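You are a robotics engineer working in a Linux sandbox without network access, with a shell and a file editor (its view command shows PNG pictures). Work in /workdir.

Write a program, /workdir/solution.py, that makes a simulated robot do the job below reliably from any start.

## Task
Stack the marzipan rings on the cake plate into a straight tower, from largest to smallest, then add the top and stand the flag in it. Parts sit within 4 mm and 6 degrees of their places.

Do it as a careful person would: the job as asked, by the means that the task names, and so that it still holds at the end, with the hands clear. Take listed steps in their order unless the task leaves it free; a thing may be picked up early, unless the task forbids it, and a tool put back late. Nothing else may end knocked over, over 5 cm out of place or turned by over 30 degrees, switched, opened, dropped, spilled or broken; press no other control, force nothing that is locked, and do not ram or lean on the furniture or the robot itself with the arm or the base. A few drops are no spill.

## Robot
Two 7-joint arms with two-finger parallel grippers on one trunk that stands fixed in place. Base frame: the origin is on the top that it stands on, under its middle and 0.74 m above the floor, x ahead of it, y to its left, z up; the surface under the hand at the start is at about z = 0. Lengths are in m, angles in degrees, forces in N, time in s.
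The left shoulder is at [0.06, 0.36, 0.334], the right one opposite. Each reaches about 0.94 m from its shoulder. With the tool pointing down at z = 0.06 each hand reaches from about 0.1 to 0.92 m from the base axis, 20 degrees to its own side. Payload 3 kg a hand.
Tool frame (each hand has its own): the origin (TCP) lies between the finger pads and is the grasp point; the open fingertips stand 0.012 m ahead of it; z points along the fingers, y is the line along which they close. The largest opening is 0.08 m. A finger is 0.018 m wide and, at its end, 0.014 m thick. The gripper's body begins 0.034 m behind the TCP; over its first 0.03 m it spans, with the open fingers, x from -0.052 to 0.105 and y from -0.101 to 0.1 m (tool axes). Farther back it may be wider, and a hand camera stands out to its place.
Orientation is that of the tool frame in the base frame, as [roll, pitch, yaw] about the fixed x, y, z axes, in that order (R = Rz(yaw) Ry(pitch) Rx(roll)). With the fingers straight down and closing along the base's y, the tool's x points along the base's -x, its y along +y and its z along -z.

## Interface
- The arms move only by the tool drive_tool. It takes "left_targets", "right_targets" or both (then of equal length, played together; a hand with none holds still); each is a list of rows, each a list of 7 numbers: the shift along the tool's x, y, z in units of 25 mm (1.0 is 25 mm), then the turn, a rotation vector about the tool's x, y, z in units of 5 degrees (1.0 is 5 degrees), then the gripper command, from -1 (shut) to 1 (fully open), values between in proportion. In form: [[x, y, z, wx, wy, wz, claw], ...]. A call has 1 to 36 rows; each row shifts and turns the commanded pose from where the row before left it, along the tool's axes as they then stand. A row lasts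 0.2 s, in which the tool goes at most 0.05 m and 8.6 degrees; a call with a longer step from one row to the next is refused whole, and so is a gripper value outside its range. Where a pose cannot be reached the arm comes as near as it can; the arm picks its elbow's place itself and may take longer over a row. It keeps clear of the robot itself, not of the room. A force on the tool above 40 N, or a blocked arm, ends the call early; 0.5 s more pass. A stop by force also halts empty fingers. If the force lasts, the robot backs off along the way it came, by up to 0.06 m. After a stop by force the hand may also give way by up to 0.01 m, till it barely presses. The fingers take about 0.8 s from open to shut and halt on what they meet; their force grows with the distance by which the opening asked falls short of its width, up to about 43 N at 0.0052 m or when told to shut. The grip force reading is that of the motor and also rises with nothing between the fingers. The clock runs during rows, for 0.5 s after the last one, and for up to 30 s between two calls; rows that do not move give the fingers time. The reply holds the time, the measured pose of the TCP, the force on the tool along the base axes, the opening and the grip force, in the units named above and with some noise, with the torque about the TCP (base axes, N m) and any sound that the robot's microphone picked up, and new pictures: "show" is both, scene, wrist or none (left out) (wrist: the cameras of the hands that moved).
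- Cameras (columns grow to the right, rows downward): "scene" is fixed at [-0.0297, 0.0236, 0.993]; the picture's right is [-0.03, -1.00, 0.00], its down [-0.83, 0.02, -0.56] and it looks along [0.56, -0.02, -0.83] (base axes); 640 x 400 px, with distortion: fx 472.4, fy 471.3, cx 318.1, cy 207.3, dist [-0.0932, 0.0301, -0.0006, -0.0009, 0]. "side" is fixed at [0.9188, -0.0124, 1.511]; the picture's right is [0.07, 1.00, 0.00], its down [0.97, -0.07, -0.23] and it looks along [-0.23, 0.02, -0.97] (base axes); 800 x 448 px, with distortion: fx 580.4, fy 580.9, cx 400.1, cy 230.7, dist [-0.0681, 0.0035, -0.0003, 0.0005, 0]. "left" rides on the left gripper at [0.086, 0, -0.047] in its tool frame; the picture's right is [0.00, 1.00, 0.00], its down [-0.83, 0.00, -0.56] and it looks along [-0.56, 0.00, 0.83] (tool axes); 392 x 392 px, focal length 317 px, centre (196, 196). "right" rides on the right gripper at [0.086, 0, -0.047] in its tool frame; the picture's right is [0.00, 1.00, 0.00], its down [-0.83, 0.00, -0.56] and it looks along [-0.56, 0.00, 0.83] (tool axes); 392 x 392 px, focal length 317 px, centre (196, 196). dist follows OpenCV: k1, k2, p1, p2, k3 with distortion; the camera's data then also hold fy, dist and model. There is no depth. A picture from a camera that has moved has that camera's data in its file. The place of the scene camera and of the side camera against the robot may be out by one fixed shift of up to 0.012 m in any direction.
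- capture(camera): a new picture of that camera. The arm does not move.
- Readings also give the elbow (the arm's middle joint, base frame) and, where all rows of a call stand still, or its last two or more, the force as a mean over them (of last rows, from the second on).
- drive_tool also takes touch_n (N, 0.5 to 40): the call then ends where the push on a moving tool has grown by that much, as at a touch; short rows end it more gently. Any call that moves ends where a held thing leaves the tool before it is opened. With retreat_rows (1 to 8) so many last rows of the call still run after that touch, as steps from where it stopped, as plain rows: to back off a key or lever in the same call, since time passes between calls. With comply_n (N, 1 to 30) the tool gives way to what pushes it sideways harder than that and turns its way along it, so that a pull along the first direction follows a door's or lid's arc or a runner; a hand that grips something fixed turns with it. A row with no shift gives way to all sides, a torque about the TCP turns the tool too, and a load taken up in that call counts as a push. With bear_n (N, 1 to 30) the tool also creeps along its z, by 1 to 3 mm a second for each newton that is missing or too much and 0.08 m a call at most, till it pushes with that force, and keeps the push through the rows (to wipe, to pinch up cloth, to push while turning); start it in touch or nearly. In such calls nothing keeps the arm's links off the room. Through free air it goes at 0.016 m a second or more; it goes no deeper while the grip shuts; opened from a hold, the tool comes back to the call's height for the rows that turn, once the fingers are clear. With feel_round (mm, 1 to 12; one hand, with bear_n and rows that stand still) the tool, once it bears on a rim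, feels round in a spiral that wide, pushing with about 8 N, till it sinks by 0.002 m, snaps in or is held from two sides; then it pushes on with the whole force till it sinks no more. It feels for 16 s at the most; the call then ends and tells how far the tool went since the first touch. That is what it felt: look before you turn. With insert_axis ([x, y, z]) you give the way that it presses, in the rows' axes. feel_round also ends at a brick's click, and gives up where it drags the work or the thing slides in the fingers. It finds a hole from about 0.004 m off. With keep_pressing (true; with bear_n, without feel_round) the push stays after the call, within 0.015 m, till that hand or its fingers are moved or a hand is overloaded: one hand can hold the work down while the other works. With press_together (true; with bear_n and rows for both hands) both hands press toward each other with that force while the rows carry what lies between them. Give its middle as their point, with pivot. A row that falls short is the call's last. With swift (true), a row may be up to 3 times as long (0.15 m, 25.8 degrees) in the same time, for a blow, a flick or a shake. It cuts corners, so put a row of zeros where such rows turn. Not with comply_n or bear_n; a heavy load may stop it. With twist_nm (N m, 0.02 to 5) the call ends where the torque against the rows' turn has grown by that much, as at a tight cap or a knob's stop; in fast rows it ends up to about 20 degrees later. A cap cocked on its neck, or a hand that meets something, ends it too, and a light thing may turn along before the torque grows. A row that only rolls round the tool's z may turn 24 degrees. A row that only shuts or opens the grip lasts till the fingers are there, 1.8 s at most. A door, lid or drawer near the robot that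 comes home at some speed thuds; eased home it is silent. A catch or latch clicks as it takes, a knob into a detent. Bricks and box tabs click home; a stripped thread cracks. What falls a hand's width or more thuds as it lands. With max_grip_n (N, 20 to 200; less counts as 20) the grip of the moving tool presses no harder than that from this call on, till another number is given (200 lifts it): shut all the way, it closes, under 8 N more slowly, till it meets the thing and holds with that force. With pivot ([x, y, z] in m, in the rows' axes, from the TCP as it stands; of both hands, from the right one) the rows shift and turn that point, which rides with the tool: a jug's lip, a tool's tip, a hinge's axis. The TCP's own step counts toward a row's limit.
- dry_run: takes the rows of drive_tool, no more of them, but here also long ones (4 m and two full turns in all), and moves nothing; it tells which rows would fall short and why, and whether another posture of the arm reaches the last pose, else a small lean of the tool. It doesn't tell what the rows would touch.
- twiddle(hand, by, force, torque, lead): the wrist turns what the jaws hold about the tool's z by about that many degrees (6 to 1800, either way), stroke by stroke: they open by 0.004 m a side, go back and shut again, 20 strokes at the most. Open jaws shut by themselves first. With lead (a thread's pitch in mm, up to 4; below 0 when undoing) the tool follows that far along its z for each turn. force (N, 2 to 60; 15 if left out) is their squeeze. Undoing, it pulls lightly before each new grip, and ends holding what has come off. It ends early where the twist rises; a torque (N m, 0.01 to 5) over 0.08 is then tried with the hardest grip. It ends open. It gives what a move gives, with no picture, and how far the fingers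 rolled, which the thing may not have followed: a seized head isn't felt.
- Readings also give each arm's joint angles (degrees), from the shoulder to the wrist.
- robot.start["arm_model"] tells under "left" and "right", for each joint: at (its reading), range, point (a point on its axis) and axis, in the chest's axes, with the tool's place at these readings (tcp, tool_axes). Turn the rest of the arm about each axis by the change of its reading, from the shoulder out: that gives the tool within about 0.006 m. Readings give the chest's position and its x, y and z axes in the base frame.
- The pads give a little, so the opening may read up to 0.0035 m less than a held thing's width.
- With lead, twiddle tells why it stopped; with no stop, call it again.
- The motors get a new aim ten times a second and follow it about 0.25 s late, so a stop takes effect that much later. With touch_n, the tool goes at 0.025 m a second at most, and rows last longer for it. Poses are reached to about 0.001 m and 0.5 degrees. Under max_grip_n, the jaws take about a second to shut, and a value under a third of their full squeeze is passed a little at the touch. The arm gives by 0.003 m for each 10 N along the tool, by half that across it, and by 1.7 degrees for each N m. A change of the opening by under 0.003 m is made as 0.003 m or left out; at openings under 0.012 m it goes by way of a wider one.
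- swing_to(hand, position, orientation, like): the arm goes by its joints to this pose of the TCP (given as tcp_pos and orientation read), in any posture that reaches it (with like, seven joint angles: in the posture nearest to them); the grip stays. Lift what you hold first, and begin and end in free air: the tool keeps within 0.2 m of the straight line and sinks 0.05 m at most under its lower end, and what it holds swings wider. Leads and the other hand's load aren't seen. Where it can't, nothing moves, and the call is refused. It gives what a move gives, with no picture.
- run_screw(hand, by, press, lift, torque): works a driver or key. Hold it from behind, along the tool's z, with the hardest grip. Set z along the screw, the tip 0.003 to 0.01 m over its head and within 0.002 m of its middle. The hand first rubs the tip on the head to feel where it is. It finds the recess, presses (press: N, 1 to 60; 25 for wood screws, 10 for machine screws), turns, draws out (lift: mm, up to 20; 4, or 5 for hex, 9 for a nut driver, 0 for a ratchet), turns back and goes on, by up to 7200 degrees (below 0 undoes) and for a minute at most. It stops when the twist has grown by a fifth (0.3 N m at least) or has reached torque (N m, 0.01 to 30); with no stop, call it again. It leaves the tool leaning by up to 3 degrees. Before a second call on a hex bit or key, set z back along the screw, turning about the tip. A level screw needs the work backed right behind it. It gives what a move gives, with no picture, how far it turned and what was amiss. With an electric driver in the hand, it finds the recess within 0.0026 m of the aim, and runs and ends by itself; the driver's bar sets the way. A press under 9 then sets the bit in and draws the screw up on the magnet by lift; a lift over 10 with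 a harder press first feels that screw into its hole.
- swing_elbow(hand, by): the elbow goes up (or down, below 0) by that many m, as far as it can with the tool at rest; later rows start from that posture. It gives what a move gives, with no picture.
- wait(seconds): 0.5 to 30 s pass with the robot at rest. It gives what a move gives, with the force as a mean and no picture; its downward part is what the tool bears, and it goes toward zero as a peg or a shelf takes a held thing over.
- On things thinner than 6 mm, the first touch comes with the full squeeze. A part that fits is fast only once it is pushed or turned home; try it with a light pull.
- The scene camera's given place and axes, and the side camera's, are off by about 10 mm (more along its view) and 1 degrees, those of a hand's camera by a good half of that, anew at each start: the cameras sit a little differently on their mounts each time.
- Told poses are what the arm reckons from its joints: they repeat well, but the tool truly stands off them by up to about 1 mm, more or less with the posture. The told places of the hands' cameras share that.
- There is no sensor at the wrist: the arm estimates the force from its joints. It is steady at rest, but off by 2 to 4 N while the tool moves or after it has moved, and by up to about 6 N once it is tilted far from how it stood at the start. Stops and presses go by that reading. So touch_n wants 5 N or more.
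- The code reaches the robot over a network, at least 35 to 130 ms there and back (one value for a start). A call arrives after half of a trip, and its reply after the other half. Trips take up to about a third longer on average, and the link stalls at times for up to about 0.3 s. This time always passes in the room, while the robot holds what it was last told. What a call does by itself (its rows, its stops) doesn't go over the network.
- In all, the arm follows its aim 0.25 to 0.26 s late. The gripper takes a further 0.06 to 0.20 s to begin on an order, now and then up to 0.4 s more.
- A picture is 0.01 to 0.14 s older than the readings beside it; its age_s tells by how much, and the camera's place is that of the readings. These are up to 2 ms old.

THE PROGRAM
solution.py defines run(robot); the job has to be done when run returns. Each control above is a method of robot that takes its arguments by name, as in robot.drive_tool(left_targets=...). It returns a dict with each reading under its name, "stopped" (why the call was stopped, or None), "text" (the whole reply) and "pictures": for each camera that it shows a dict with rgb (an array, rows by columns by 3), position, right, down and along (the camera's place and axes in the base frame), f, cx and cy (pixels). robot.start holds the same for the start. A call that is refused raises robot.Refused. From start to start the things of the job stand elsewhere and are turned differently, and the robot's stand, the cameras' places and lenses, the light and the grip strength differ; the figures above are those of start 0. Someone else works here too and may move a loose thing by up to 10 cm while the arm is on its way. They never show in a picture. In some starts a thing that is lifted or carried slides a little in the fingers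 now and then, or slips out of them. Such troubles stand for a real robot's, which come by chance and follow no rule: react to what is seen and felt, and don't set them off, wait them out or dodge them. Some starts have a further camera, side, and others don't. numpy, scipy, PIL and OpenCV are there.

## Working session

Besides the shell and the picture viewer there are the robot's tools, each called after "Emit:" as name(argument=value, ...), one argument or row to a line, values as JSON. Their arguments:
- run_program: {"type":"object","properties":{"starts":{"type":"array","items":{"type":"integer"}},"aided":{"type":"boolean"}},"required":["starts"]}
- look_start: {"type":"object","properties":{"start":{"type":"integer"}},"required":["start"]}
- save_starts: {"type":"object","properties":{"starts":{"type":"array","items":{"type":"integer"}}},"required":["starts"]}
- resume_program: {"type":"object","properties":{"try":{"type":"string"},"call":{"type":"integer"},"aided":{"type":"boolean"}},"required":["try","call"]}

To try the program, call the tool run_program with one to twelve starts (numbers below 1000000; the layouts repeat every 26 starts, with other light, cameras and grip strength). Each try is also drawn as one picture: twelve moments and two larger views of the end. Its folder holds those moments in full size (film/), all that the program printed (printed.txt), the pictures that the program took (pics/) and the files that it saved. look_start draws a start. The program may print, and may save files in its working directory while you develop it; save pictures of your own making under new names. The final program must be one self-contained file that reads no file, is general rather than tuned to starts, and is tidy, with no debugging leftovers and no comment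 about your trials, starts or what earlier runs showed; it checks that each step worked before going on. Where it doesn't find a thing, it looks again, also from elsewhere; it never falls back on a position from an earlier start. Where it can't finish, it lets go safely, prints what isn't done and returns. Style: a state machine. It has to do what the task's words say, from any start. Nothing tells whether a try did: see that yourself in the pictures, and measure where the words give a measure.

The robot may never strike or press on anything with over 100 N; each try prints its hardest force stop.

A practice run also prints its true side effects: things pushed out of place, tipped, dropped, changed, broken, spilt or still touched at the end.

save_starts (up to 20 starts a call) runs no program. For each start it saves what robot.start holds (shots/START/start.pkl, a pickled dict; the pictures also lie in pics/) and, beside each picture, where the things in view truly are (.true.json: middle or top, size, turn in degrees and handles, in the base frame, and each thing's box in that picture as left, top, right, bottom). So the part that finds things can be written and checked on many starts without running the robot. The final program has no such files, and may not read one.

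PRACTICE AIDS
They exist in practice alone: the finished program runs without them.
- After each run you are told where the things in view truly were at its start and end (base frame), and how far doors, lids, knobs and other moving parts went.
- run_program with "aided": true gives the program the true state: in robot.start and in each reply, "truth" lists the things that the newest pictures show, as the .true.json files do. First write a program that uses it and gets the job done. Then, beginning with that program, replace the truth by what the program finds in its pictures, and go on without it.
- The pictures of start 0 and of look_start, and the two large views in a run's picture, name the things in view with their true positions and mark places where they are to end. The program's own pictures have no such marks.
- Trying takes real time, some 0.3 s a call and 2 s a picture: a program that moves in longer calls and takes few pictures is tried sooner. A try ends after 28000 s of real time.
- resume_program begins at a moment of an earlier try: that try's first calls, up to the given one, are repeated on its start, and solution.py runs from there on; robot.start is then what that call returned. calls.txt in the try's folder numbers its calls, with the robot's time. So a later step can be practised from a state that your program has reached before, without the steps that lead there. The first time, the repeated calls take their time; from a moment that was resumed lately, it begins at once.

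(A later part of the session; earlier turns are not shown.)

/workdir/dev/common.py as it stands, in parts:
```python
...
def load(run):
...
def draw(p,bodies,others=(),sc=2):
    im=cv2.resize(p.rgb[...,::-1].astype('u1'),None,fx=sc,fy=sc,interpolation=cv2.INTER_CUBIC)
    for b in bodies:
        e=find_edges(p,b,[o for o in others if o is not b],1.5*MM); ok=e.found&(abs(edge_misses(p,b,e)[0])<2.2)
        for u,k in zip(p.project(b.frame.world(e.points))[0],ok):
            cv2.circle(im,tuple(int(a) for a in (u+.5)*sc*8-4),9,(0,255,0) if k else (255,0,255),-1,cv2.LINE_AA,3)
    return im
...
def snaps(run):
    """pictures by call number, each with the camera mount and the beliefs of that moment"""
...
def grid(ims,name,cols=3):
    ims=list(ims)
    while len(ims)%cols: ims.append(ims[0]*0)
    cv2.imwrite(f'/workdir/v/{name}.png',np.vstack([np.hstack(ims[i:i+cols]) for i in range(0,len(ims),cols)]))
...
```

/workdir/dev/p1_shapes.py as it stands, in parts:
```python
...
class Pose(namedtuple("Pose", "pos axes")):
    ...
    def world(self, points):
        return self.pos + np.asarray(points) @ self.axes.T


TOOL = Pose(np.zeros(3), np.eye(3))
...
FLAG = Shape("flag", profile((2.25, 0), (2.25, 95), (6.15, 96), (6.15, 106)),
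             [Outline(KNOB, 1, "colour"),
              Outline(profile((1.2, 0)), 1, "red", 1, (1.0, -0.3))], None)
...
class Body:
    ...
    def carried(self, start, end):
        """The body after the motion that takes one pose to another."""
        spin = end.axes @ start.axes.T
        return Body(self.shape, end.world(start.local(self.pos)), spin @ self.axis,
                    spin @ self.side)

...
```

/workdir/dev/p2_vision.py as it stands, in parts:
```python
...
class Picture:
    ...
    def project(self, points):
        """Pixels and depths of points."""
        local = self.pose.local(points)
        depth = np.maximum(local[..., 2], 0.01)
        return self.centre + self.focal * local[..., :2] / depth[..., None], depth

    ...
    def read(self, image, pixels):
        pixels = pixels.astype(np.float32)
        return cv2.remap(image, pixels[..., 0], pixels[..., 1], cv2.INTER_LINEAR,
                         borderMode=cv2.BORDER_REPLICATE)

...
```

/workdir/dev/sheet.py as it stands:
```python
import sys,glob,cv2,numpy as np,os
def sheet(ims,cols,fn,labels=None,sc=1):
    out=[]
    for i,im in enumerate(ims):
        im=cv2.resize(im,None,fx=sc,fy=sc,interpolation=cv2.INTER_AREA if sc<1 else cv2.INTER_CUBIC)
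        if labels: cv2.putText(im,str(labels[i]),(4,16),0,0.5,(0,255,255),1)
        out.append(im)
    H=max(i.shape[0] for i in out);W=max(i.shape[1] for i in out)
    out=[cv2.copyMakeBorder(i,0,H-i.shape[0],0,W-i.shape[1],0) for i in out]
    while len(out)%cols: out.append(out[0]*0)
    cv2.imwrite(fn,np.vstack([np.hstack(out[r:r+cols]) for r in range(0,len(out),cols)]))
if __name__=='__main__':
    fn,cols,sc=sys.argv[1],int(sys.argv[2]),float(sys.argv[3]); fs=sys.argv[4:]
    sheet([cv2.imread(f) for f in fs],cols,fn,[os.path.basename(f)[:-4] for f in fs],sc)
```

Emit:
run_program(
  starts=[9,1,6,25],
  aided=true,
)

```text
start 9: the program ran to its end; ended at 522 s after 196 calls; force stops 0; side effects: none; picture: runs/013_start9/film.png
truly, at the start (base frame, m): blue-rimmed cake plate middle [0.467, -0.003, 0.02], turned 90.0 degrees; marzipan ring middle [0.363, -0.366, 0.02], turned -32.0 degrees; marzipan ring middle [0.421, 0.182, 0.02], turned 90.0 degrees; marzipan ring middle [0.631, -0.408, 0.02], turned 59.0 degrees; marzipan ring middle [0.373, 0.382, 0.02], turned 44.0 degrees; marzipan ring middle [0.407, -0.173, 0.02], turned -176.0 degrees; marzipan ring middle [0.621, 0.405, 0.02], turned -53.0 degrees; marzipan ring middle [0.569, -0.207, 0.02], turned 90.0 degrees; marzipan ring middle [0.579, 0.25, 0.02], turned -142.0 degrees; marzipan ring middle [0.638, -0.127, 0.02], turned 90.0 degrees; marzipan ring middle [0.678, 0.217, 0.02], turned -1.0 degrees; marzipan top middle [0.675, -0.031, 0.024], turned -122.0 degrees; cake flag middle [0.637, 0.07, 0.064], turned 90.0 degrees; cake board middle [0.512, -0.003, 0.013], turned 90.0 degrees
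truly, at the end (base frame, m): blue-rimmed cake plate middle [0.467, -0.003, 0.02], turned 90.0 degrees; marzipan ring middle [0.467, -0.004, 0.031], turned -29.0 degrees; marzipan ring middle [0.468, -0.003, 0.048], turned 116.0 degrees; marzipan ring middle [0.467, -0.003, 0.065], turned 64.0 degrees; marzipan ring middle [0.468, -0.002, 0.082], turned 29.0 degrees; marzipan ring middle [0.469, -0.003, 0.099], turned -172.0 degrees; marzipan ring middle [0.469, -0.003, 0.116], turned -57.0 degrees; marzipan ring middle [0.468, -0.004, 0.133], turned 91.0 degrees; marzipan ring middle [0.467, -0.002, 0.15], turned -141.0 degrees; marzipan ring middle [0.468, -0.004, 0.167], turned 95.0 degrees; marzipan ring middle [0.468, -0.002, 0.184], turned -2.0 degrees; marzipan top middle [0.468, 0.0, 0.205], turned -127.0 degrees; cake flag middle [0.468, 0.024, 0.248], turned 91.0 degrees
truly, parts that move: settle lid turns from 0 (shut) to 97 (open) degrees: -0 at the start, -0 to -0 on the way, -0 at the end
gap=0.08 0.0 q=[6, 2, 9, 96, 5, 104, 14] 
   [184] t=469.2 cpu=0.1 search/lookouts/look/use/travel flag l 10 p=[0.6596, 0.4601, 0.3336] o=[-179.8, -0.1, -179.7] F=[-0.3, 0.4, -1.2] gap=0.08 0.1 q=[-7, 10, -3, 105, 1, 65, -10] 
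   [185] t=471.9 cpu=0.1 search/lookouts/look/travel flag r 10 p=[0.5283, -0.2202, 0.453] o=[-180.0, -21.8, 179.8] F=[1.0, -0.6, -0.2] gap=0.0796 0.0 q=[7, 1, 7, 97, 5, 103, 15] 
   [186] t=474.6 cpu=0.0 search/lookouts/look/use/travel flag r 10 p=[0.6602, -0.4599, 0.3336] o=[180.0, -0.1, 180.0] F=[0.0, 3.3, 2.3] gap=0.0796 0.0 q=[-6, 10, -4, 105, 1, 65, -10] 
   [187] t=480.1 cpu=0.1 search/lookouts/look/travel flag l 24 p=[0.6979, 0.0629, 0.2938] o=[179.8, -34.0, 60.1] F=[-0.9, 1.1, -1.2] gap=0.08 0.0 q=[20, 32, 18, 83, -45, 76, -69] 
   [188] t=486.3 cpu=0.2 search/lookouts/look/travel flag l 27 p=[0.492, 0.1007, 0.2928] o=[-179.9, -33.8, 179.9] F=[0.5, -0.2, -2.7] gap=0.08 0.0 q=[13, 14, 13, 105, 11, 92, 24] 
   [189] t=489.2 cpu=0.1 search/lookouts/look/travel flag l 11 p=[0.4425, 0.4203, 0.295] o=[179.7, -34.0, -179.8] F=[0.2, -0.3, -3.8] gap=0.08 0.0 q=[-4, -4, -2, 127, -4, 91, -5] 
   [190] t=493.9 cpu=0.1 search/lookouts/look/travel flag l 20 p=[0.7274, 0.3772, 0.2926] o=[-179.8, -34.1, 99.8] F=[-2.2, 0.1, -0.4] gap=0.08 0.0 q=[4, 29, 4, 85, -35, 80, -62] 
   [191] t=498.4 cpu=0.1 search/lookouts/look/use/travel flag l 19 p=[0.6596, 0.4606, 0.3336] o=[-179.9, 0.3, 179.8] F=[-0.8, -0.8, -2.0] gap=0.08 0.1 q=[-7, 10, -2, 105, 1, 64, -10] 
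   [192] t=503.9 cpu=0.1 search/lookouts/look/travel flag r 24 p=[0.6983, -0.0639, 0.295] o=[-179.9, -34.1, -60.1] F=[-0.1, 1.9, 0.6] gap=0.0796 0.2 q=[23, 32, 14, 83, -43, 75, -70] 
   [193] t=510.1 cpu=0.2 search/lookouts/look/travel flag r 27 p=[0.4918, -0.1001, 0.2947] o=[-180.0, -33.8, -179.7] F=[2.8, 0.3, 1.2] gap=0.0796 0.0 q=[17, 14, 9, 105, 12, 92, 23] 
   [194] t=513.1 cpu=0.1 search/lookouts/look/travel flag r 11 p=[0.4414, -0.4199, 0.2948] o=[-179.9, -34.1, 179.7] F=[1.0, 3.2, 1.7] gap=0.0796 0.0 q=[-1, -4, -6, 127, -4, 91, -5] 
   [195] t=517.8 cpu=0.1 search/lookouts/look/travel flag r 20 p=[0.7277, -0.3785, 0.2945] o=[179.9, -33.9, -100.1] F=[-1.0, 1.4, 0.7] gap=0.0796 0.0 q=[6, 29, 1, 85, -33, 80, -62] 
   [196] t=522.3 cpu=0.1 finish/rest_hands/use/travel flag r 19 p=[0.6602, -0.4605, 0.3344] o=[-179.8, 0.1, -179.9] F=[0.5, 3.2, -0.5] gap=0.0796 0.1 q=[-4, 10, -6, 105, 1, 65, -10] 
Not done: flag
the flag was not found
left mount [ 1.8  1.6 -6.8]
right mount [-0.9  3.   5.6]

start 1: the program ran to its end; ended at 453 s after 175 calls; force stops 0; side effects: none; picture: runs/013_start1/film.png
truly, at the start (base frame, m): blue-rimmed cake plate middle [0.515, -0.005, 0.02], turned 91.0 degrees; marzipan ring middle [0.481, -0.44, 0.019], turned 3.0 degrees; marzipan ring middle [0.468, 0.18, 0.02], turned 91.0 degrees; marzipan ring middle [0.674, -0.332, 0.02], turned -6.0 degrees; marzipan ring middle [0.366, 0.354, 0.017], turned 123.0 degrees; marzipan ring middle [0.492, -0.193, 0.02], turned -168.0 degrees; marzipan ring middle [0.645, 0.381, 0.02], turned 84.0 degrees; marzipan ring middle [0.617, -0.209, 0.02], turned 91.0 degrees; marzipan ring middle [0.617, 0.262, 0.02], turned 33.0 degrees; marzipan ring middle [0.725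, -0.142, 0.02], turned -7.0 degrees; marzipan ring middle [0.66, 0.142, 0.02], turned 165.0 degrees; marzipan top middle [0.739, -0.043, 0.021], turned -67.0 degrees; cake flag middle [0.684, 0.068, 0.064], turned 91.0 degrees; cake board middle [0.56, -0.004, 0.013], turned 91.0 degrees; ring cake leaflet middle [0.246, -0.084, 0.133], turned 86.0 degrees
truly, at the end (base frame, m): blue-rimmed cake plate middle [0.515, -0.005, 0.02], turned 91.0 degrees; marzipan ring middle [0.515, -0.005, 0.031], turned -7.0 degrees; marzipan ring middle [0.516, -0.005, 0.048], turned 105.0 degrees; marzipan ring middle [0.516, -0.005, 0.065], turned 4.0 degrees; marzipan ring middle [0.514, -0.007, 0.082], turned 135.0 degrees; marzipan ring middle [0.514, -0.005, 0.099], turned -159.0 degrees; marzipan ring middle [0.515, -0.004, 0.116], turned 79.0 degrees; marzipan ring middle [0.516, -0.005, 0.133], turned 91.0 degrees; marzipan ring middle [0.515, -0.003, 0.15], turned 23.0 degrees; marzipan ring middle [0.516, -0.005, 0.167], turned -5.0 degrees; marzipan ring middle [0.516, -0.005, 0.184], turned 152.0 degrees; marzipan top middle [0.515, -0.006, 0.205], turned -35.0 degrees; cake flag middle [0.514, 0.018, 0.248], turned 91.0 degrees
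 t=427.1 cpu=0.1 grasp flag l 11 p=[0.6836, 0.0501, 0.1136] o=[179.8, 1.8, 89.9] F=[0.0, -0.5, 0.4] gap=0.0319 0.0 q=[41, 42, -17, 92, 18, 48, -74] 
DEV share at grip 0.8888888888888888 0.5172413793103449
   [166] t=429.4 cpu=0.0 grasp flag l 3 p=[0.6838, 0.0499, 0.1137] o=[-179.9, 1.4, 90.0] F=[-0.1, -0.6, 0.4] gap=0.0124 15.1 q=[41, 42, -18, 92, 18, 48, -74] 
   [167] t=431.0 cpu=0.0 grasp flag l 5 p=[0.6839, 0.0512, 0.1485] o=[-179.9, 1.4, 90.0] F=[0.6, 0.2, -1.6] gap=0.0121 20.4 q=[41, 39, -18, 92, 16, 51, -73]  held true [19.   0.2 50. ] tilt 2 est [-0. -0. 49.]
   [168] t=437.0 cpu=0.8 carry/travel flag l 23 p=[0.514, -0.003, 0.3504] o=[179.7, 0.0, 89.7] F=[0.5, 1.7, 0.1] gap=0.0121 20.5 q=[52, 5, -14, 110, 1, 65, -52]  held true [19.   0.6 49.4] tilt 1 est [-0. -0. 49.]
DEV held 0.84 0.63 [ 2.5  0.6 48.8] [ 0.014  0.007 -1.   ]
   [169] t=438.7 cpu=0.1 set_down/put flag l 5 p=[0.5138, -0.0062, 0.326] o=[179.6, -0.7, 89.7] F=[0.6, -0.2, 1.1] gap=0.0121 19.7 q=[52, 7, -13, 111, 1, 62, -52]  held true [19.6 -0.3 50.2] tilt 1 est [ 2.5  0.6 48.8]
DEV held 0.91 0.49 [ 1.9  0.6 48.9] [ 0.015  0.008 -1.   ]
   [170] t=441.0 cpu=0.0 set_down/put flag l 8 p=[0.514, -0.0065, 0.2995] o=[179.6, -0.7, 89.7] F=[0.9, 0.3, 1.5] gap=0.0121 19.8 q=[52, 8, -13, 113, 1, 59, -52] stopped in row 8 (left hand): the force on the tool changed by as much as was asked; the commanded pose now li held true [19.9 -0.5 49.7] tilt 1 est [ 1.9  0.6 48.9]
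   [171] t=442.8 cpu=0.0 set_down/put/let_go flag l 3 p=[0.5139, -0.0064, 0.2995] o=[179.6, -0.7, 89.7] F=[1.1, 0.4, 0.9] gap=0.0251 0.0 q=[52, 8, -13, 113, 1, 59, -52]  MOVED flag [0.514 0.014 0.25 ]->[0.514 0.018 0.248] tilt 5
   [172] t=444.3 cpu=0.0 set_down/put/let_go flag l 5 p=[0.5137, -0.0065, 0.3344] o=[179.6, -0.7, 89.7] F=[1.0, -0.8, -2.7] gap=0.0251 0.0 q=[51, 6, -13, 110, 1, 64, -52] 
   [173] t=446.1 cpu=0.1 verify/look/travel flag l 6 p=[0.5139, 0.0536, 0.4088] o=[179.7, -0.2, 89.6] F=[-0.2, -1.4, -0.7] gap=0.0797 0.1 q=[48, -3, -14, 110, -1, 72, -56] 
   [174] t=449.7 cpu=0.2 verify/look/travel flag l 14 p=[0.4586, 0.0059, 0.4093] o=[-179.7, -0.2, 169.7] F=[3.2, -0.9, 0.0] gap=0.0797 0.0 q=[48, -5, -6, 113, 0, 72, 32] 
flag: in place, 0.4 mm and 3.1 degrees off
   [175] t=453.4 cpu=0.2 finish/rest_hands/use/travel flag l 15 p=[0.6595, 0.4604, 0.3345] o=[179.8, 0.1, -179.9] F=[0.6, -1.6, 0.1] gap=0.0797 0.1 q=[24, 12, -36, 105, 8, 65, -15] 
The tower is complete.
left mount [ 3. -3.  4.]
right mount [ 4.5  5.3 -7.6]

start 6: the program ran to its end; ended at 581 s after 219 calls; force stops 0; side effects: none; picture: runs/013_start6/film.png
truly, at the start (base frame, m): blue-rimmed cake plate middle [0.479, -0.03, 0.02], turned 90.0 degrees; marzipan ring middle [0.412, -0.377, 0.02], turned 31.0 degrees; marzipan ring middle [0.432, 0.168, 0.02], turned -85.0 degrees; marzipan ring middle [0.641, -0.399, 0.02], turned 170.0 degrees; marzipan ring middle [0.368, 0.354, 0.02], turned 138.0 degrees; marzipan ring middle [0.424, -0.21, 0.02], turned 90.0 degrees; marzipan ring middle [0.606, 0.402, 0.019], turned 112.0 degrees; marzipan ring middle [0.579, -0.234, 0.02], turned 90.0 degrees; marzipan ring middle [0.668, 0.231, 0.02], turned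 -177.0 degrees; marzipan ring middle [0.69, -0.211, 0.02], turned -153.0 degrees; marzipan ring middle [0.634, 0.106, 0.02], turned 90.0 degrees; marzipan top middle [0.633, -0.04, 0.024], turned -30.0 degrees; cake flag middle [0.649, 0.042, 0.064], turned 90.0 degrees; cake board middle [0.524, -0.029, 0.013], turned 90.0 degrees
truly, at the end (base frame, m): blue-rimmed cake plate middle [0.479, -0.03, 0.02], turned 90.0 degrees; marzipan ring middle [0.478, -0.031, 0.031], turned 35.0 degrees; marzipan ring middle [0.479, -0.03, 0.048], turned -60.0 degrees; marzipan ring middle [0.479, -0.029, 0.065], turned 174.0 degrees; marzipan ring middle [0.479, -0.03, 0.082], turned 124.0 degrees; marzipan ring middle [0.479, -0.03, 0.099], turned 91.0 degrees; marzipan ring middle [0.478, -0.029, 0.116], turned 106.0 degrees; marzipan ring middle [0.479, -0.03, 0.133], turned 91.0 degrees; marzipan ring middle [0.479, -0.03, 0.15], turned -179.0 degrees; marzipan ring middle [0.479, -0.029, 0.167], turned -153.0 degrees; marzipan ring middle [0.48, -0.028, 0.184], turned 90.0 degrees; marzipan top middle [0.48, -0.03, 0.205], turned -41.0 degrees; cake flag middle [0.596, 0.065, 0.014], turned -29.0 degrees
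truly, parts that move: gift tray left inner wall turns from 90 (shut) to 0 (open) degrees: -0 at the start, -0 to -0 on the way, -0 at the end; settle lid turns from 0 (shut) to 97 (open) degrees: -0 at the start, -0 to -0 on the way, -0 at the end
=0.0799 0.1 q=[14, 1, 0, 96, 5, 103, 14] 
   [207] t=528.2 cpu=0.1 search/lookouts/look/use/travel flag l 10 p=[0.6609, 0.4593, 0.3328] o=[-179.9, -0.2, 179.6] F=[-0.4, 0.0, 0.4] gap=0.0799 0.0 q=[0, 11, -10, 105, 2, 65, -11] 
   [208] t=530.9 cpu=0.1 search/lookouts/look/travel flag r 10 p=[0.5299, -0.219, 0.4531] o=[179.9, -21.6, -179.9] F=[0.1, 1.2, 0.2] gap=0.0799 0.0 q=[4, 1, 10, 96, 5, 103, 15] 
   [209] t=533.6 cpu=0.1 search/lookouts/look/use/travel flag r 10 p=[0.659, -0.4608, 0.3338] o=[-180.0, -0.6, 179.9] F=[-0.5, 3.0, 0.0] gap=0.0799 0.1 q=[-8, 10, -2, 105, 0, 66, -10] 
   [210] t=539.1 cpu=0.1 search/lookouts/look/travel flag l 24 p=[0.6986, 0.0633, 0.2936] o=[-179.9, -34.1, 59.9] F=[0.1, 4.4, -0.4] gap=0.0799 0.0 q=[26, 32, 9, 83, -41, 74, -72] 
   [211] t=545.4 cpu=0.2 search/lookouts/look/travel flag l 27 p=[0.4929, 0.0991, 0.2939] o=[179.9, -34.0, -179.8] F=[1.9, 0.9, 1.3] gap=0.0799 0.1 q=[21, 14, 5, 105, 13, 93, 23] 
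   [212] t=548.3 cpu=0.1 search/lookouts/look/travel flag l 11 p=[0.4428, 0.4194, 0.2924] o=[179.9, -33.9, -179.8] F=[0.7, -2.6, 1.7] gap=0.0799 0.0 q=[4, -4, -10, 127, -4, 91, -5] 
   [213] t=553.0 cpu=0.1 search/lookouts/look/travel flag l 20 p=[0.727, 0.377, 0.2931] o=[-179.7, -33.7, 99.8] F=[-1.2, 2.1, 1.5] gap=0.0799 0.0 q=[12, 29, -6, 85, -30, 78, -64] 
   [214] t=557.5 cpu=0.1 search/lookouts/look/use/travel flag l 19 p=[0.6604, 0.4605, 0.3345] o=[179.8, 0.0, -180.0] F=[0.7, 1.5, -1.6] gap=0.0799 0.0 q=[3, 11, -13, 105, 2, 65, -11] 
   [215] t=563.0 cpu=0.1 search/lookouts/look/travel flag r 24 p=[0.6983, -0.0624, 0.2945] o=[-179.6, -34.3, -60.3] F=[1.5, 1.4, -1.5] gap=0.0799 0.1 q=[21, 32, 16, 82, -44, 75, -70] 
   [216] t=567.8 cpu=0.3 search/lookouts/look/travel flag r 19 p=[0.3699, -0.1657, 0.2788] o=[180.0, -3.9, -139.8] F=[1.0, 2.2, -1.1] gap=0.0799 0.0 q=[15, -27, 17, 153, 8, 58, -15] 
   [217] t=571.2 cpu=0.1 search/lookouts/look/travel flag r 13 p=[0.4433, -0.4195, 0.2935] o=[179.9, -34.3, 179.8] F=[0.1, 2.1, 1.0] gap=0.0799 0.1 q=[-6, -3, -1, 126, -4, 91, -6] 
   [218] t=576.0 cpu=0.1 search/lookouts/look/travel flag r 20 p=[0.727, -0.3766, 0.2957] o=[-179.8, -33.8, -100.0] F=[0.0, 2.2, 0.3] gap=0.0799 0.1 q=[3, 29, 6, 85, -35, 80, -61] 
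   [219] t=580.5 cpu=0.1 finish/rest_hands/use/travel flag r 19 p=[0.66, -0.4601, 0.3342] o=[-179.8, 0.2, 180.0] F=[-0.1, 0.7, 0.4] gap=0.0799 0.1 q=[-9, 10, -1, 105, 0, 64, -9] 
Not done: flag
the flag was not found
left mount [ 6.5  1.8 -3.3]
right mount [ 5.1 -3.6 -5.2]

start 25: the program ran to its end; ended at 503 s after 189 calls; force stops 0; side effects: none; picture: runs/013_start25/film.png
truly, at the start (base frame, m): blue-rimmed cake plate middle [0.465, -0.052, 0.02], turned 91.0 degrees; marzipan ring middle [0.371, -0.413, 0.02], turned 165.0 degrees; marzipan ring middle [0.417, 0.132, 0.02], turned 91.0 degrees; marzipan ring middle [0.591, -0.426, 0.02], turned -178.0 degrees; marzipan ring middle [0.428, 0.35, 0.02], turned 85.0 degrees; marzipan ring middle [0.443, -0.24, 0.02], turned -16.0 degrees; marzipan ring middle [0.577, 0.349, 0.02], turned -88.0 degrees; marzipan ring middle [0.625, -0.284, 0.02], turned 179.0 degrees; marzipan ring middle [0.581, 0.18, 0.02], turned 91.0 degrees; marzipan ring middle [0.637, -0.174, 0.02], turned 91.0 degrees; marzipan ring middle [0.675, 0.118, 0.02], turned -105.0 degrees; marzipan top middle [0.578, 0.095, 0.024], turned -143.0 degrees; cake flag middle [0.634, 0.022, 0.064], turned 91.0 degrees; cake board middle [0.51, -0.051, 0.013], turned 91.0 degrees; ring cake leaflet middle [0.189, 0.02, 0.133], turned 96.0 degrees
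truly, at the end (base frame, m): blue-rimmed cake plate middle [0.465, -0.052, 0.02], turned 91.0 degrees; marzipan ring middle [0.464, -0.052, 0.03], turned 170.0 degrees; marzipan ring middle [0.464, -0.053, 0.047], turned 86.0 degrees; marzipan ring middle [0.465, -0.052, 0.064], turned -171.0 degrees; marzipan ring middle [0.465, -0.052, 0.081], turned 81.0 degrees; marzipan ring middle [0.464, -0.053, 0.098], turned -15.0 degrees; marzipan ring middle [0.465, -0.052, 0.115], turned -98.0 degrees; marzipan ring middle [0.465, -0.053, 0.132], turned -170.0 degrees; marzipan ring middle [0.466, -0.052, 0.149], turned 91.0 degrees; marzipan ring middle [0.466, -0.052, 0.166], turned 91.0 degrees; marzipan ring middle [0.466, -0.052, 0.183], turned -111.0 degrees; marzipan top middle [0.466, -0.053, 0.205], turned -149.0 degrees; cake flag middle [0.634, 0.022, 0.064], turned 91.0 degrees
3] gap=0.08 0.0 q=[10, 1, 5, 97, 5, 103, 14] 
   [177] t=450.3 cpu=0.1 search/lookouts/look/use/travel flag l 10 p=[0.6589, 0.4601, 0.3328] o=[179.9, -0.3, -179.9] F=[-0.8, 1.8, 0.4] gap=0.08 0.0 q=[-3, 10, -7, 105, 1, 65, -10] 
   [178] t=452.9 cpu=0.1 search/lookouts/look/travel flag r 10 p=[0.5295, -0.2191, 0.4548] o=[179.8, -21.6, 180.0] F=[0.5, 0.3, -0.4] gap=0.0796 0.1 q=[15, 1, -1, 96, 6, 103, 14] 
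   [179] t=455.6 cpu=0.1 search/lookouts/look/use/travel flag r 10 p=[0.6602, -0.4604, 0.3337] o=[-179.9, -0.4, -179.9] F=[0.2, 0.7, 1.5] gap=0.0796 0.1 q=[2, 11, -12, 104, 2, 65, -11] 
   [180] t=461.0 cpu=0.1 search/lookouts/look/travel flag l 24 p=[0.6987, 0.063, 0.2947] o=[179.8, -34.0, 60.3] F=[-0.7, 3.1, 0.1] gap=0.08 0.2 q=[24, 32, 12, 83, -42, 74, -71] 
   [181] t=467.1 cpu=0.2 search/lookouts/look/travel flag l 27 p=[0.4924, 0.0996, 0.2934] o=[-179.7, -34.0, 179.5] F=[0.9, 1.6, 1.4] gap=0.08 0.0 q=[18, 14, 8, 105, 12, 92, 23] 
   [182] t=470.0 cpu=0.1 search/lookouts/look/travel flag l 11 p=[0.4416, 0.4198, 0.2927] o=[179.8, -34.0, -179.7] F=[0.8, 0.6, -0.8] gap=0.08 0.0 q=[1, -4, -8, 127, -4, 91, -5] 
   [183] t=474.7 cpu=0.1 search/lookouts/look/travel flag l 20 p=[0.7272, 0.377, 0.2931] o=[179.9, -33.8, 100.3] F=[-1.0, 0.8, 1.4] gap=0.08 0.0 q=[10, 29, -3, 85, -31, 78, -63] 
   [184] t=479.1 cpu=0.1 search/lookouts/look/use/travel flag l 19 p=[0.6607, 0.4611, 0.3342] o=[-179.9, -0.1, 179.6] F=[0.1, 1.4, 0.1] gap=0.08 0.1 q=[0, 11, -10, 105, 2, 65, -11] 
   [185] t=484.7 cpu=0.1 search/lookouts/look/travel flag r 24 p=[0.6978, -0.0624, 0.2957] o=[-179.9, -34.0, -60.3] F=[0.5, -1.6, 0.3] gap=0.0796 0.1 q=[30, 31, 4, 83, -38, 73, -72] 
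   [186] t=491.2 cpu=0.5 search/lookouts/look/travel flag r 27 p=[0.494, -0.0999, 0.294] o=[179.6, -34.0, -179.6] F=[1.0, 1.4, 0.1] gap=0.0796 0.1 q=[25, 14, 0, 105, 14, 93, 22] 
   [187] t=494.1 cpu=0.1 search/lookouts/look/travel flag r 11 p=[0.4437, -0.4191, 0.2961] o=[-179.8, -33.9, 180.0] F=[1.1, 1.5, 0.3] gap=0.0796 0.1 q=[8, -4, -14, 126, -5, 91, -5] 
   [188] t=498.8 cpu=0.1 search/lookouts/look/travel flag r 20 p=[0.7276, -0.3774, 0.294] o=[-179.8, -34.1, -100.3] F=[-1.5, -2.0, 1.2] gap=0.0796 0.0 q=[15, 29, -10, 85, -28, 78, -64] 
   [189] t=503.2 cpu=0.1 finish/rest_hands/use/travel flag r 19 p=[0.6599, -0.4597, 0.3342] o=[179.9, -0.1, -179.7] F=[-0.2, 0.2, -0.3] gap=0.0796 0.1 q=[6, 11, -16, 105, 3, 65, -12] 
Not done: flag
the flag was not found
left mount [ 3.5 -7.   2.4]
right mount [ 1.2  3.5 -3.7]
```

```bash
cd /workdir; for s in 9 6 25; do echo == $s; awk '/^top: in place/{f=1} f' runs/013_start$s/printed.txt | grep -v "search/look" | sed -E 's/ q=\[[^]]*\]//; s/cpu=[0-9.]+ //; s/stopped in row.*pose now l/STOP/' | cut -c1-250 | head -16; done
```

```text
== 9
top: in place, 0.6 mm and 0.0 degrees off
   [154] t=368.5 inspect/look/use/travel flag r 14 p=[0.6603, -0.4597, 0.3352] o=[179.9, -0.2, -179.9] F=[-0.8, 1.5, 1.6] gap=0.0796 0.0 
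   [155] t=372.4 inspect/look/travel flag l 16 p=[0.6364, 0.0885, 0.2011] o=[-179.8, 0.0, 90.1] F=[-2.4, 1.5, -1.9] gap=0.0796 0.0 
   [156] t=374.2 inspect/travel flag l 5 p=[0.6377, 0.0523, 0.1579] o=[179.6, 0.8, 89.8] F=[-1.0, 1.5, -3.5] gap=0.032 0.1 
   [157] t=377.1 grasp flag l 11 p=[0.6369, 0.0505, 0.1134] o=[179.6, 0.8, 89.8] F=[0.1, -1.2, -2.6] gap=0.032 0.0 
DEV share at grip 0.9583333333333334 0.5517241379310345
   [158] t=378.8 grasp flag l 3 p=[0.6368, 0.0505, 0.1134] o=[179.7, 0.8, 89.8] F=[-0.3, -1.3, -2.5] gap=0.012 21.0 
   [159] t=380.4 grasp flag l 5 p=[0.6364, 0.0511, 0.1479] o=[179.7, 0.8, 89.8] F=[0.7, -1.0, -0.4] gap=0.012 20.8  held true [19.6 -0.7 49.6] tilt 1 est [-0.  0. 49.]
   [160] t=387.0 carry/travel flag l 25 p=[0.4684, -0.0016, 0.3514] o=[-179.9, 0.4, 90.5] F=[-3.2, 1.4, 0.7] gap=0.012 20.5  held true [19.9 -0.1 49.3] tilt 1 est [-0.  0. 49.]
DEV held 0.79 0.78 [-0.7 -0.  49.5] [ 0.032 -0.007 -0.999]
   [161] t=388.7 set_down/put flag l 5 p=[0.4685, -0.002, 0.3262] o=[-179.5, -1.9, 90.3] F=[-0.2, -0.2, 0.4] gap=0.012 21.7  held true [19.4  0.  49.9] tilt 1 est [-0.7 -0.  49.5]
DEV held 0.76 0.53 [-1.5  0.  49.6] [ 0.043 -0.007 -0.999]
   [162] t=391.1 set_down/put flag l 8 p=[0.4686, -0.0032, 0.299] o=[-179.7, -2.4, 90.3] F=[-1.8, 0.8, 0.4] gap=0.012 20.7 STOPi held true [20.1 -0.2 49.9] tilt 2 est [-1.5  0.  49.6]
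   [163] t=392.5 set_down/put/let_go flag l 3 p=[0.4686, -0.0032, 0.299] o=[-179.7, -2.4, 90.4] F=[-2.1, 0.5, -0.2] gap=0.0252 0.0  MOVED flag [0.468 0.019 0.25 ]->[0.468 0.024 0.248] tilt 5
   [164] t=394.2 set_down/put/let_go flag l 5 p=[0.4685, -0.0042, 0.3336] o=[-179.7, -2.4, 90.4] F=[-0.8, 0.6, -2.4] gap=0.0252 0.0 
   [165] t=396.1 verify/look/travel flag l 6 p=[0.4681, 0.0546, 0.4089] o=[-180.0, -0.1, 90.2] F=[-1.3, -0.6, -1.7] gap=0.08 0.0 
== 6
top: in place, 0.7 mm and 0.0 degrees off
   [156] t=390.7 inspect/look/travel flag r 8 p=[0.6495, -0.018, 0.2009] o=[179.9, 0.0, -90.2] F=[-0.5, -0.2, 0.7] gap=0.0799 0.1 
   [157] t=392.6 inspect/travel flag r 5 p=[0.6485, 0.0239, 0.1568] o=[-179.6, -1.1, -89.9] F=[0.9, 0.6, 0.4] gap=0.0413 0.1 
   [158] t=395.7 grasp flag r 12 p=[0.649, 0.0242, 0.112] o=[-179.6, -1.1, -89.9] F=[0.2, 1.1, 2.3] gap=0.0317 0.1 
DEV share at grip 0.8333333333333334 0.5517241379310345
   [159] t=397.7 grasp flag r 3 p=[0.6489, 0.0242, 0.1121] o=[-179.7, -1.1, -89.9] F=[0.1, 1.1, 2.6] gap=0.0122 17.3 
   [160] t=399.3 grasp flag r 5 p=[0.6491, 0.0252, 0.1466] o=[-179.6, -1.1, -89.9] F=[1.1, -0.7, -0.6] gap=0.0122 16.7  held true [-18.7   0.4  48.2] tilt 1 est [ 0.  0. 49.]
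   [161] t=406.1 carry/travel flag r 25 p=[0.4796, -0.0301, 0.3519] o=[179.9, 0.1, -89.9] F=[0.4, 1.9, 2.4] gap=0.0122 17.8  held true [-19.    0.5  47.9] tilt 0 est [ 0.  0. 49.]
DEV held 0.93 0.79 [ 1.1  0.2 49.8] [ 0.03   0.002 -1.   ]
   [162] t=407.8 set_down/put flag r 5 p=[0.48, -0.0279, 0.327] o=[179.6, -1.7, -89.9] F=[-0.1, 1.4, 0.8] gap=0.0122 17.1  held true [-18.3   0.6  47.5] tilt 2 est [ 1.1  0.2 49.8]
DEV held 0.88 0.56 [-0.7  0.1 50.4] [ 0.027  0.004 -1.   ]
   [163] t=409.2 set_down/put flag r 4 p=[0.4808, -0.0298, 0.328] o=[-179.7, -1.7, -89.9] F=[-1.4, 2.4, -1.4] gap=0.0122 17.2  held true [-19.2   0.   48.5] tilt 2 est [-0.7  0.1 50.4]
DEV held 0.88 0.56 [-1.7  0.1 50.8] [ 0.029  0.003 -1.   ]
   [164] t=410.7 set_down/put flag r 4 p=[0.4804, -0.0307, 0.3279] o=[179.6, -1.7, -89.9] F=[-0.5, 0.8, -0.9] gap=0.0122 17.6  held true [-19.1   0.   48.4] tilt 2 est [-1.7  0.1 50.8]
DEV held 0.92 0.57 [-3.2 -0.  50.8] [ 0.03   0.004 -1.   ]
   [165] t=412.3 set_down/put flag r 8 p=[0.48, -0.031, 0.3175] o=[179.6, -1.7, -89.9] F=[0.5, 2.9, 1.2] gap=0.0122 16.5 STOP held true [-18.4   0.6  47. ] tilt 2 est [-3.2 -0.  50.8]
== 25
top: in place, 1.9 mm and 0.0 degrees off
   [156] t=369.0 inspect/look/use/travel flag l 15 p=[0.6604, 0.46, 0.3323] o=[-179.8, -0.1, -180.0] F=[-0.9, 2.6, -0.4] gap=0.08 0.1 
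   [157] t=373.3 inspect/look/travel flag r 18 p=[0.6593, -0.043, 0.2025] o=[179.9, -0.1, -69.9] F=[-0.8, -2.0, 1.2] gap=0.0796 0.0 
flag: it is no longer where it was
   [158] t=375.1 recover flag r 6 p=[0.6594, -0.0426, 0.2424] o=[179.9, -0.1, -69.9] F=[-0.8, 0.2, -0.9] gap=0.0796 0.1 
   [189] t=503.2 finish/rest_hands/use/travel flag r 19 p=[0.6599, -0.4597, 0.3342] o=[179.9, -0.1, -179.7] F=[-0.2, 0.2, -0.3] gap=0.0796 0.1 
Not done: flag
the flag was not found
left mount [ 3.5 -7.   2.4]
right mount [ 1.2  3.5 -3.7]
```

```bash
cd /workdir; for s in 9 1 6 25; do echo == $s; grep -v "^   \[\|DEV" runs/013_start$s/printed.txt | sed -E 's/ mm ring: in place, /:/; s/ mm and /,/; s/ degrees off//' | tr '\n' '|'; echo;  grep "DEV imp" runs/013_start$s/printed.txt | awk 'NR%2==1' | cut -c13- | tr '\n' '|'; echo; grep " grasp .*held true" runs/013_start$s/printed.txt | sed -E 's/.*gap=([0-9.]+ [0-9.]+).*/\1/' | tr '\n' '|'; echo; done
```

```text
== 9
145:1.2,0.2|135:0.6,0.2|125:0.1,0.2|115:0.6,0.1|105:0.7,0.1|95:1.0,0.1|85:0.2,0.0|75:0.6,0.0|65:1.3,0.0|55:0.6,0.0|top: in place, 0.6,0.0|Not done: flag|the flag was not found|left mount [ 1.8  1.6 -6.8]|right mount [-0.9  3.   5.6]|
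0.968 [0.5 0.  0.3] [-0.  -3.1  1.5]|0.931 [ 0.  -0.5 -0.3] [ 0.  -1.  -0.1]|0.925 [-0.1  0.   0. ] [ 0.  -0.1 -0.1]|0.975 [-0.1  0.1  0.2] [-0.1 -0.  -0.3]|0.961 [-0.  0.  0.] [-0.  -0.3  0.2]|0.973 [ 0.  0. -0.] [-0.  0. -0.]|0.986 [ 0.1  0.  -0. ] [-0.  -0.2  0. ]|0.976 [-0.3  0.1  0.1] [ 0.1 -0.1 -0.1]|0.978 [ 0.1 -0.1 -0.2] [-0.  -0.5  0.1]|0.975 [ 0.1 -0.  -0.2] [ 0.4 -0.4  0. ]|
0.0172 4.8|0.0176 7.2|0.0176 6.4|0.0174 6.6|0.0176 6.4|0.0172 5.3|0.0176 7.4|0.0178 7.2|0.062 6.6|0.0518 6.8|0.0396 7.7|0.012 20.8|
== 1
145:0.4,0.1|135:1.2,0.2|125:0.5,0.1|115:2.0,0.2|105:1.0,0.1|95:0.3,0.0|85:0.3,0.0|75:0.8,0.0|65:1.0,0.0|55:0.6,0.0|top: in place, 0.5,0.0|flag: in place, 0.4,3.1|The tower is complete.|left mount [ 3. -3.  4.]|right mount [ 4.5  5.3 -7.6]|
0.964 [ 0. -0. -0.] [ 0.  -0.1  0. ]|0.952 [-0.1 -0.5 -0.1] [-0.1 -0.1  0.7]|0.955 [-0.1 -0.4 -0.1] [-0.2 -0.1  0.6]|0.969 [ 0. -0.  0.] [-0.3  0.1 -0. ]|0.97 [-0.1  0.1  0. ] [-0.  -0.1 -0.2]|0.982 [ 0.1 -0.   0. ] [ 0. -0.  0.]|0.981 [0. 0. 0.] [ 0.  -0.  -0.1]|0.99 [ 0. -0. -0.] [-0.1 -0.2 -0. ]|0.955 [ 0.1  0.3 -0. ] [ 0.2 -0.1 -0.5]|0.983 [ 0.1  0.  -0.2] [ 0.  -0.5 -0. ]|0.933 [ 0.1  0.1 -0.1] [ 0.  -0.4 -0.3]|
0.017 12.1|0.017 9.6|0.017 12.2|0.017 12.6|0.017 12.9|0.0167 12.3|0.0174 12.5|0.0174 13.0|0.0614 9.9|0.0512 12.3|0.0391 14.2|0.0121 20.4|
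== 6
145:1.4,0.2|135:0.2,0.2|125:0.6,0.2|115:0.6,0.1|105:0.3,0.1|95:0.5,0.1|85:0.4,0.1|75:1.8,0.0|65:0.7,0.0|55:0.6,0.0|top: in place, 0.7,0.0|flag: it met something on the way down|flag: it met something on the way down|flag: it met something on the way down|flag: it met something on the way down|flag: it met something on the way down|flag: it is no longer where it was|Not done: flag|the flag was not found|left mount [ 6.5  1.8 -3.3]|right mount [ 5.1 -3.6 -5.2]|
0.974 [ 0.  -0.  -0.2] [ 0.  -0.9  0.7]|0.98 [-0.1 -0.3 -0.1] [0.  0.1 0.3]|0.971 [ 0.1  0.  -0. ] [ 0.  -0.   0.1]|0.97 [-0.1 -0.   0.1] [-0.  -0.  -0.1]|0.992 [ 0. -0. -0.] [-0.1 -0.1 -0. ]|0.878 [-0.2  0.2  1.1] [ 0.3  1.7 -0.3]|0.984 [-0.  -0.1  0. ] [-0.1  0.   0.1]|0.973 [-0.   0.1 -0. ] [ 0.  -0.1 -0.1]|0.988 [ 0.1 -0.  -0.1] [-0.  -0.2  0. ]|0.989 [0.1 0.  0. ] [-0.1  0.1 -0.1]|
0.0162 7.4|0.0172 12.1|0.0172 11.2|0.0172 12.2|0.0172 10.3|0.0172 12.1|0.0172 12.3|0.0175 15.0|0.0611 7.0|0.0512 11.4|0.0386 11.4|0.0386 11.4|0.0122 16.7|
== 25
145:0.6,0.2|135:0.6,0.3|125 mm ring: the two views of it disagree|125:0.5,0.2|115:1.0,0.1|105:1.3,0.1|95:0.6,0.0|85:0.2,0.1|75:0.6,0.0|65:0.2,0.0|55:0.2,0.0|top: in place, 1.9,0.0|flag: it is no longer where it was|Not done: flag|the flag was not found|left mount [ 3.5 -7.   2.4]|right mount [ 1.2  3.5 -3.7]|
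0.978 [ 0.  -0.  -0.1] [-0.  -0.1  0. ]|0.985 [0. 0. 0.] [-0.  0. -0.]|0.956 [ 0.1 -0.1 -0.1] [-0.2 -0.3  0.2]|0.982 [-0.1 -0.   0.1] [-0. -0.  0.]|0.989 [ 0. -0.  0.] [-0.1 -0.1  0. ]|0.971 [-0.  -0.   0.2] [-0.   0.3  0. ]|0.971 [0.  0.  0.1] [ 0.1  0.2 -0. ]|0.98 [ 0.  0. -0.] [-0.2 -0.  -0.2]|0.982 [ 0.1 -0.1 -0.1] [-0.  -0.2  0.2]|0.989 [-0.1  0.   0.1] [ 0.1  0.1 -0.1]|
0.0171 12.9|0.0171 13.2|0.0169 16.4|0.0171 13.6|0.0169 13.4|0.0171 13.0|0.0173 13.7|0.0173 17.6|0.0606 9.8|0.0507 11.6|0.0382 12.8|
```

```bash
cd /workdir/dev; cat > /tmp/a.py <<'E'
exec(open('/workdir/dev/common.py').read())
ims=[]
for run,ns in (('013_start25',(157,)),('013_start6',(156,157,158,161,162,164)),('013_start9',(165,166))):
    P=snaps(run)
    for n in ns:
        p=P[n]; b=p.after.get(FLAG) or p.before.get(FLAG) or p.load.carried(TOOL,p.tool)
        ims.append(cv2.resize(draw(p,[b],sc=2),(588,588),interpolation=cv2.INTER_AREA))
grid(ims,'a',3)
E
python3 /tmp/a.py
```

```text
(no output)
```

View /workdir/v/a.png

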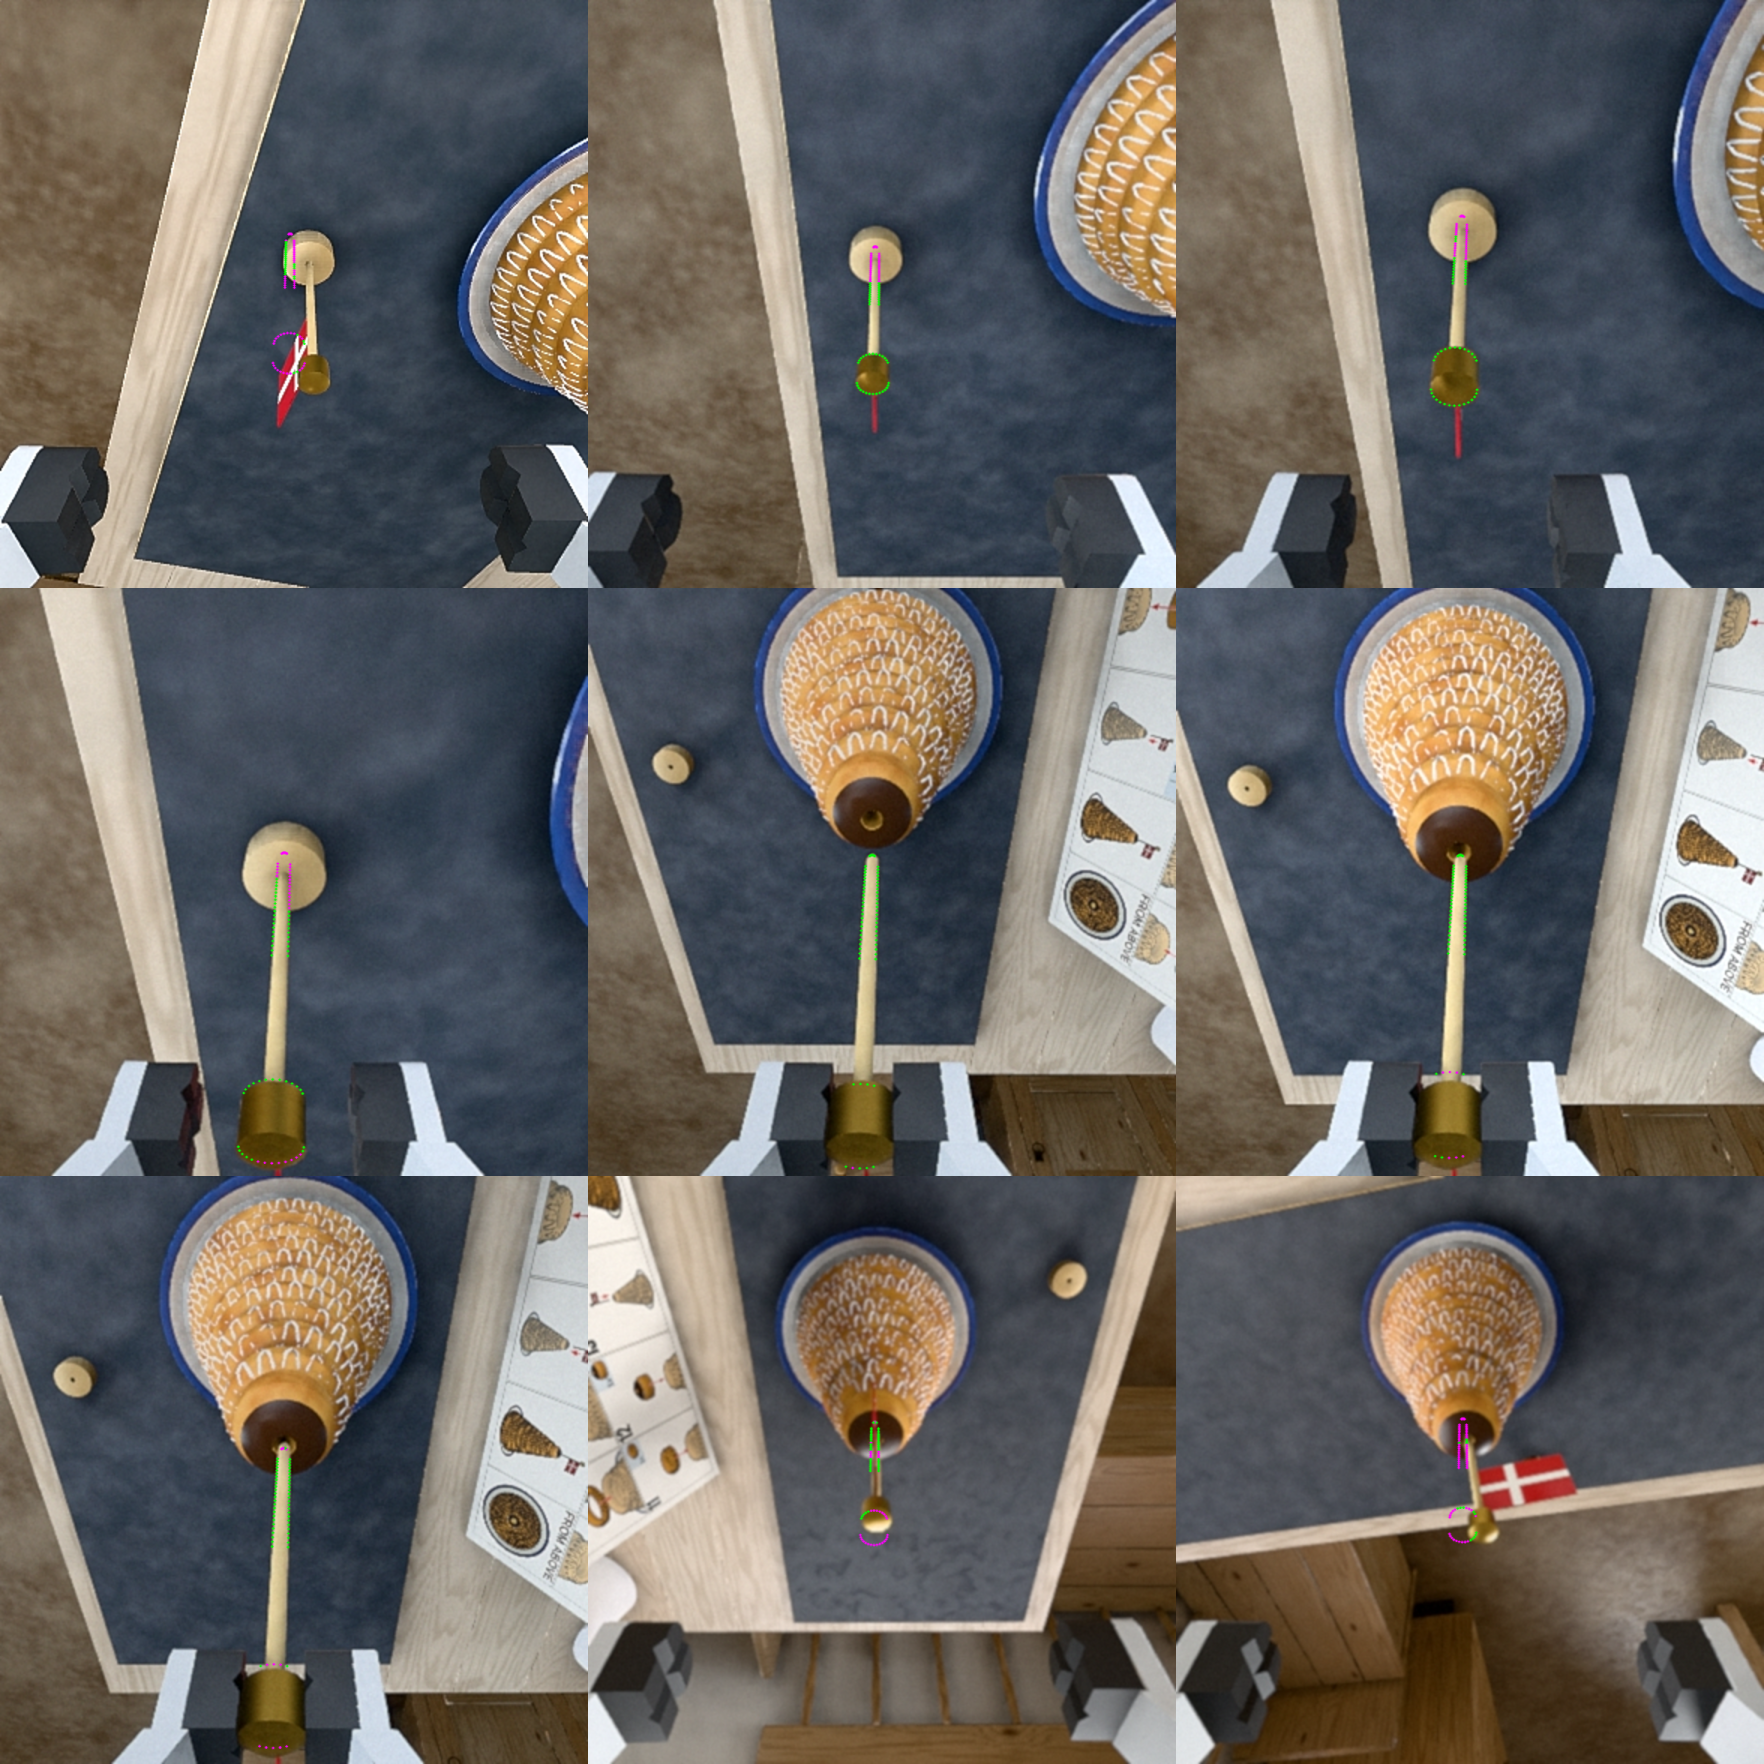

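```bash
cd /workdir/dev; cat > /tmp/a.py <<'E'
exec(open('/workdir/dev/common.py').read())
ims=[]
def crop(p,pt,sc=6,w=300,ch=None):
    im=p.rgb[...,::-1].astype('u1') if ch is None else cv2.cvtColor(np.clip(ch,0,255).astype('u1'),cv2.COLOR_GRAY2BGR)
    im=cv2.resize(im,None,fx=sc,fy=sc,interpolation=cv2.INTER_CUBIC); c=(p.project(pt)[0]*sc).astype(int); c=np.clip(c,w//2,392*sc-w//2)
    return im[c[1]-w//2:c[1]+w//2,c[0]-w//2:c[0]+w//2]
L=[('013_start6',161),('013_start6',162),('013_start9',160),('013_start9',161),('013_start1',168),('013_start1',169)]
Q={r:snaps(r) for r in set(r for r,_ in L)}
for r,n in L: p=Q[r][n]; ims.append(crop(p,p.tool.world([0,0,.106])))
for r,n in L: p=Q[r][n]; ims.append(crop(p,p.tool.world([0,0,.002]),3))
for r,n in L: p=Q[r][n]; ims.append(crop(p,p.tool.world([0,0,.002]),3,ch=200*(1-p.rgb[...,2]/(p.rgb[...,1]+10))+50))
L=[('013_start6',157),('013_start9',155),('013_start9',165),('013_start9',166),('013_start1',173),('013_start1',174)]
for k in (0,1):
  for r,n in L:
    p=Q[r][n]; b=p.before[FLAG]; ims.append(crop(p,b.pos+.09*b.axis,3,ch=None if k==0 else 200*(1-p.rgb[...,2]/(p.rgb[...,1]+10))+50))
grid(ims,'a',6)
E
python3 /tmp/a.py
```

```text
(no output)
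```

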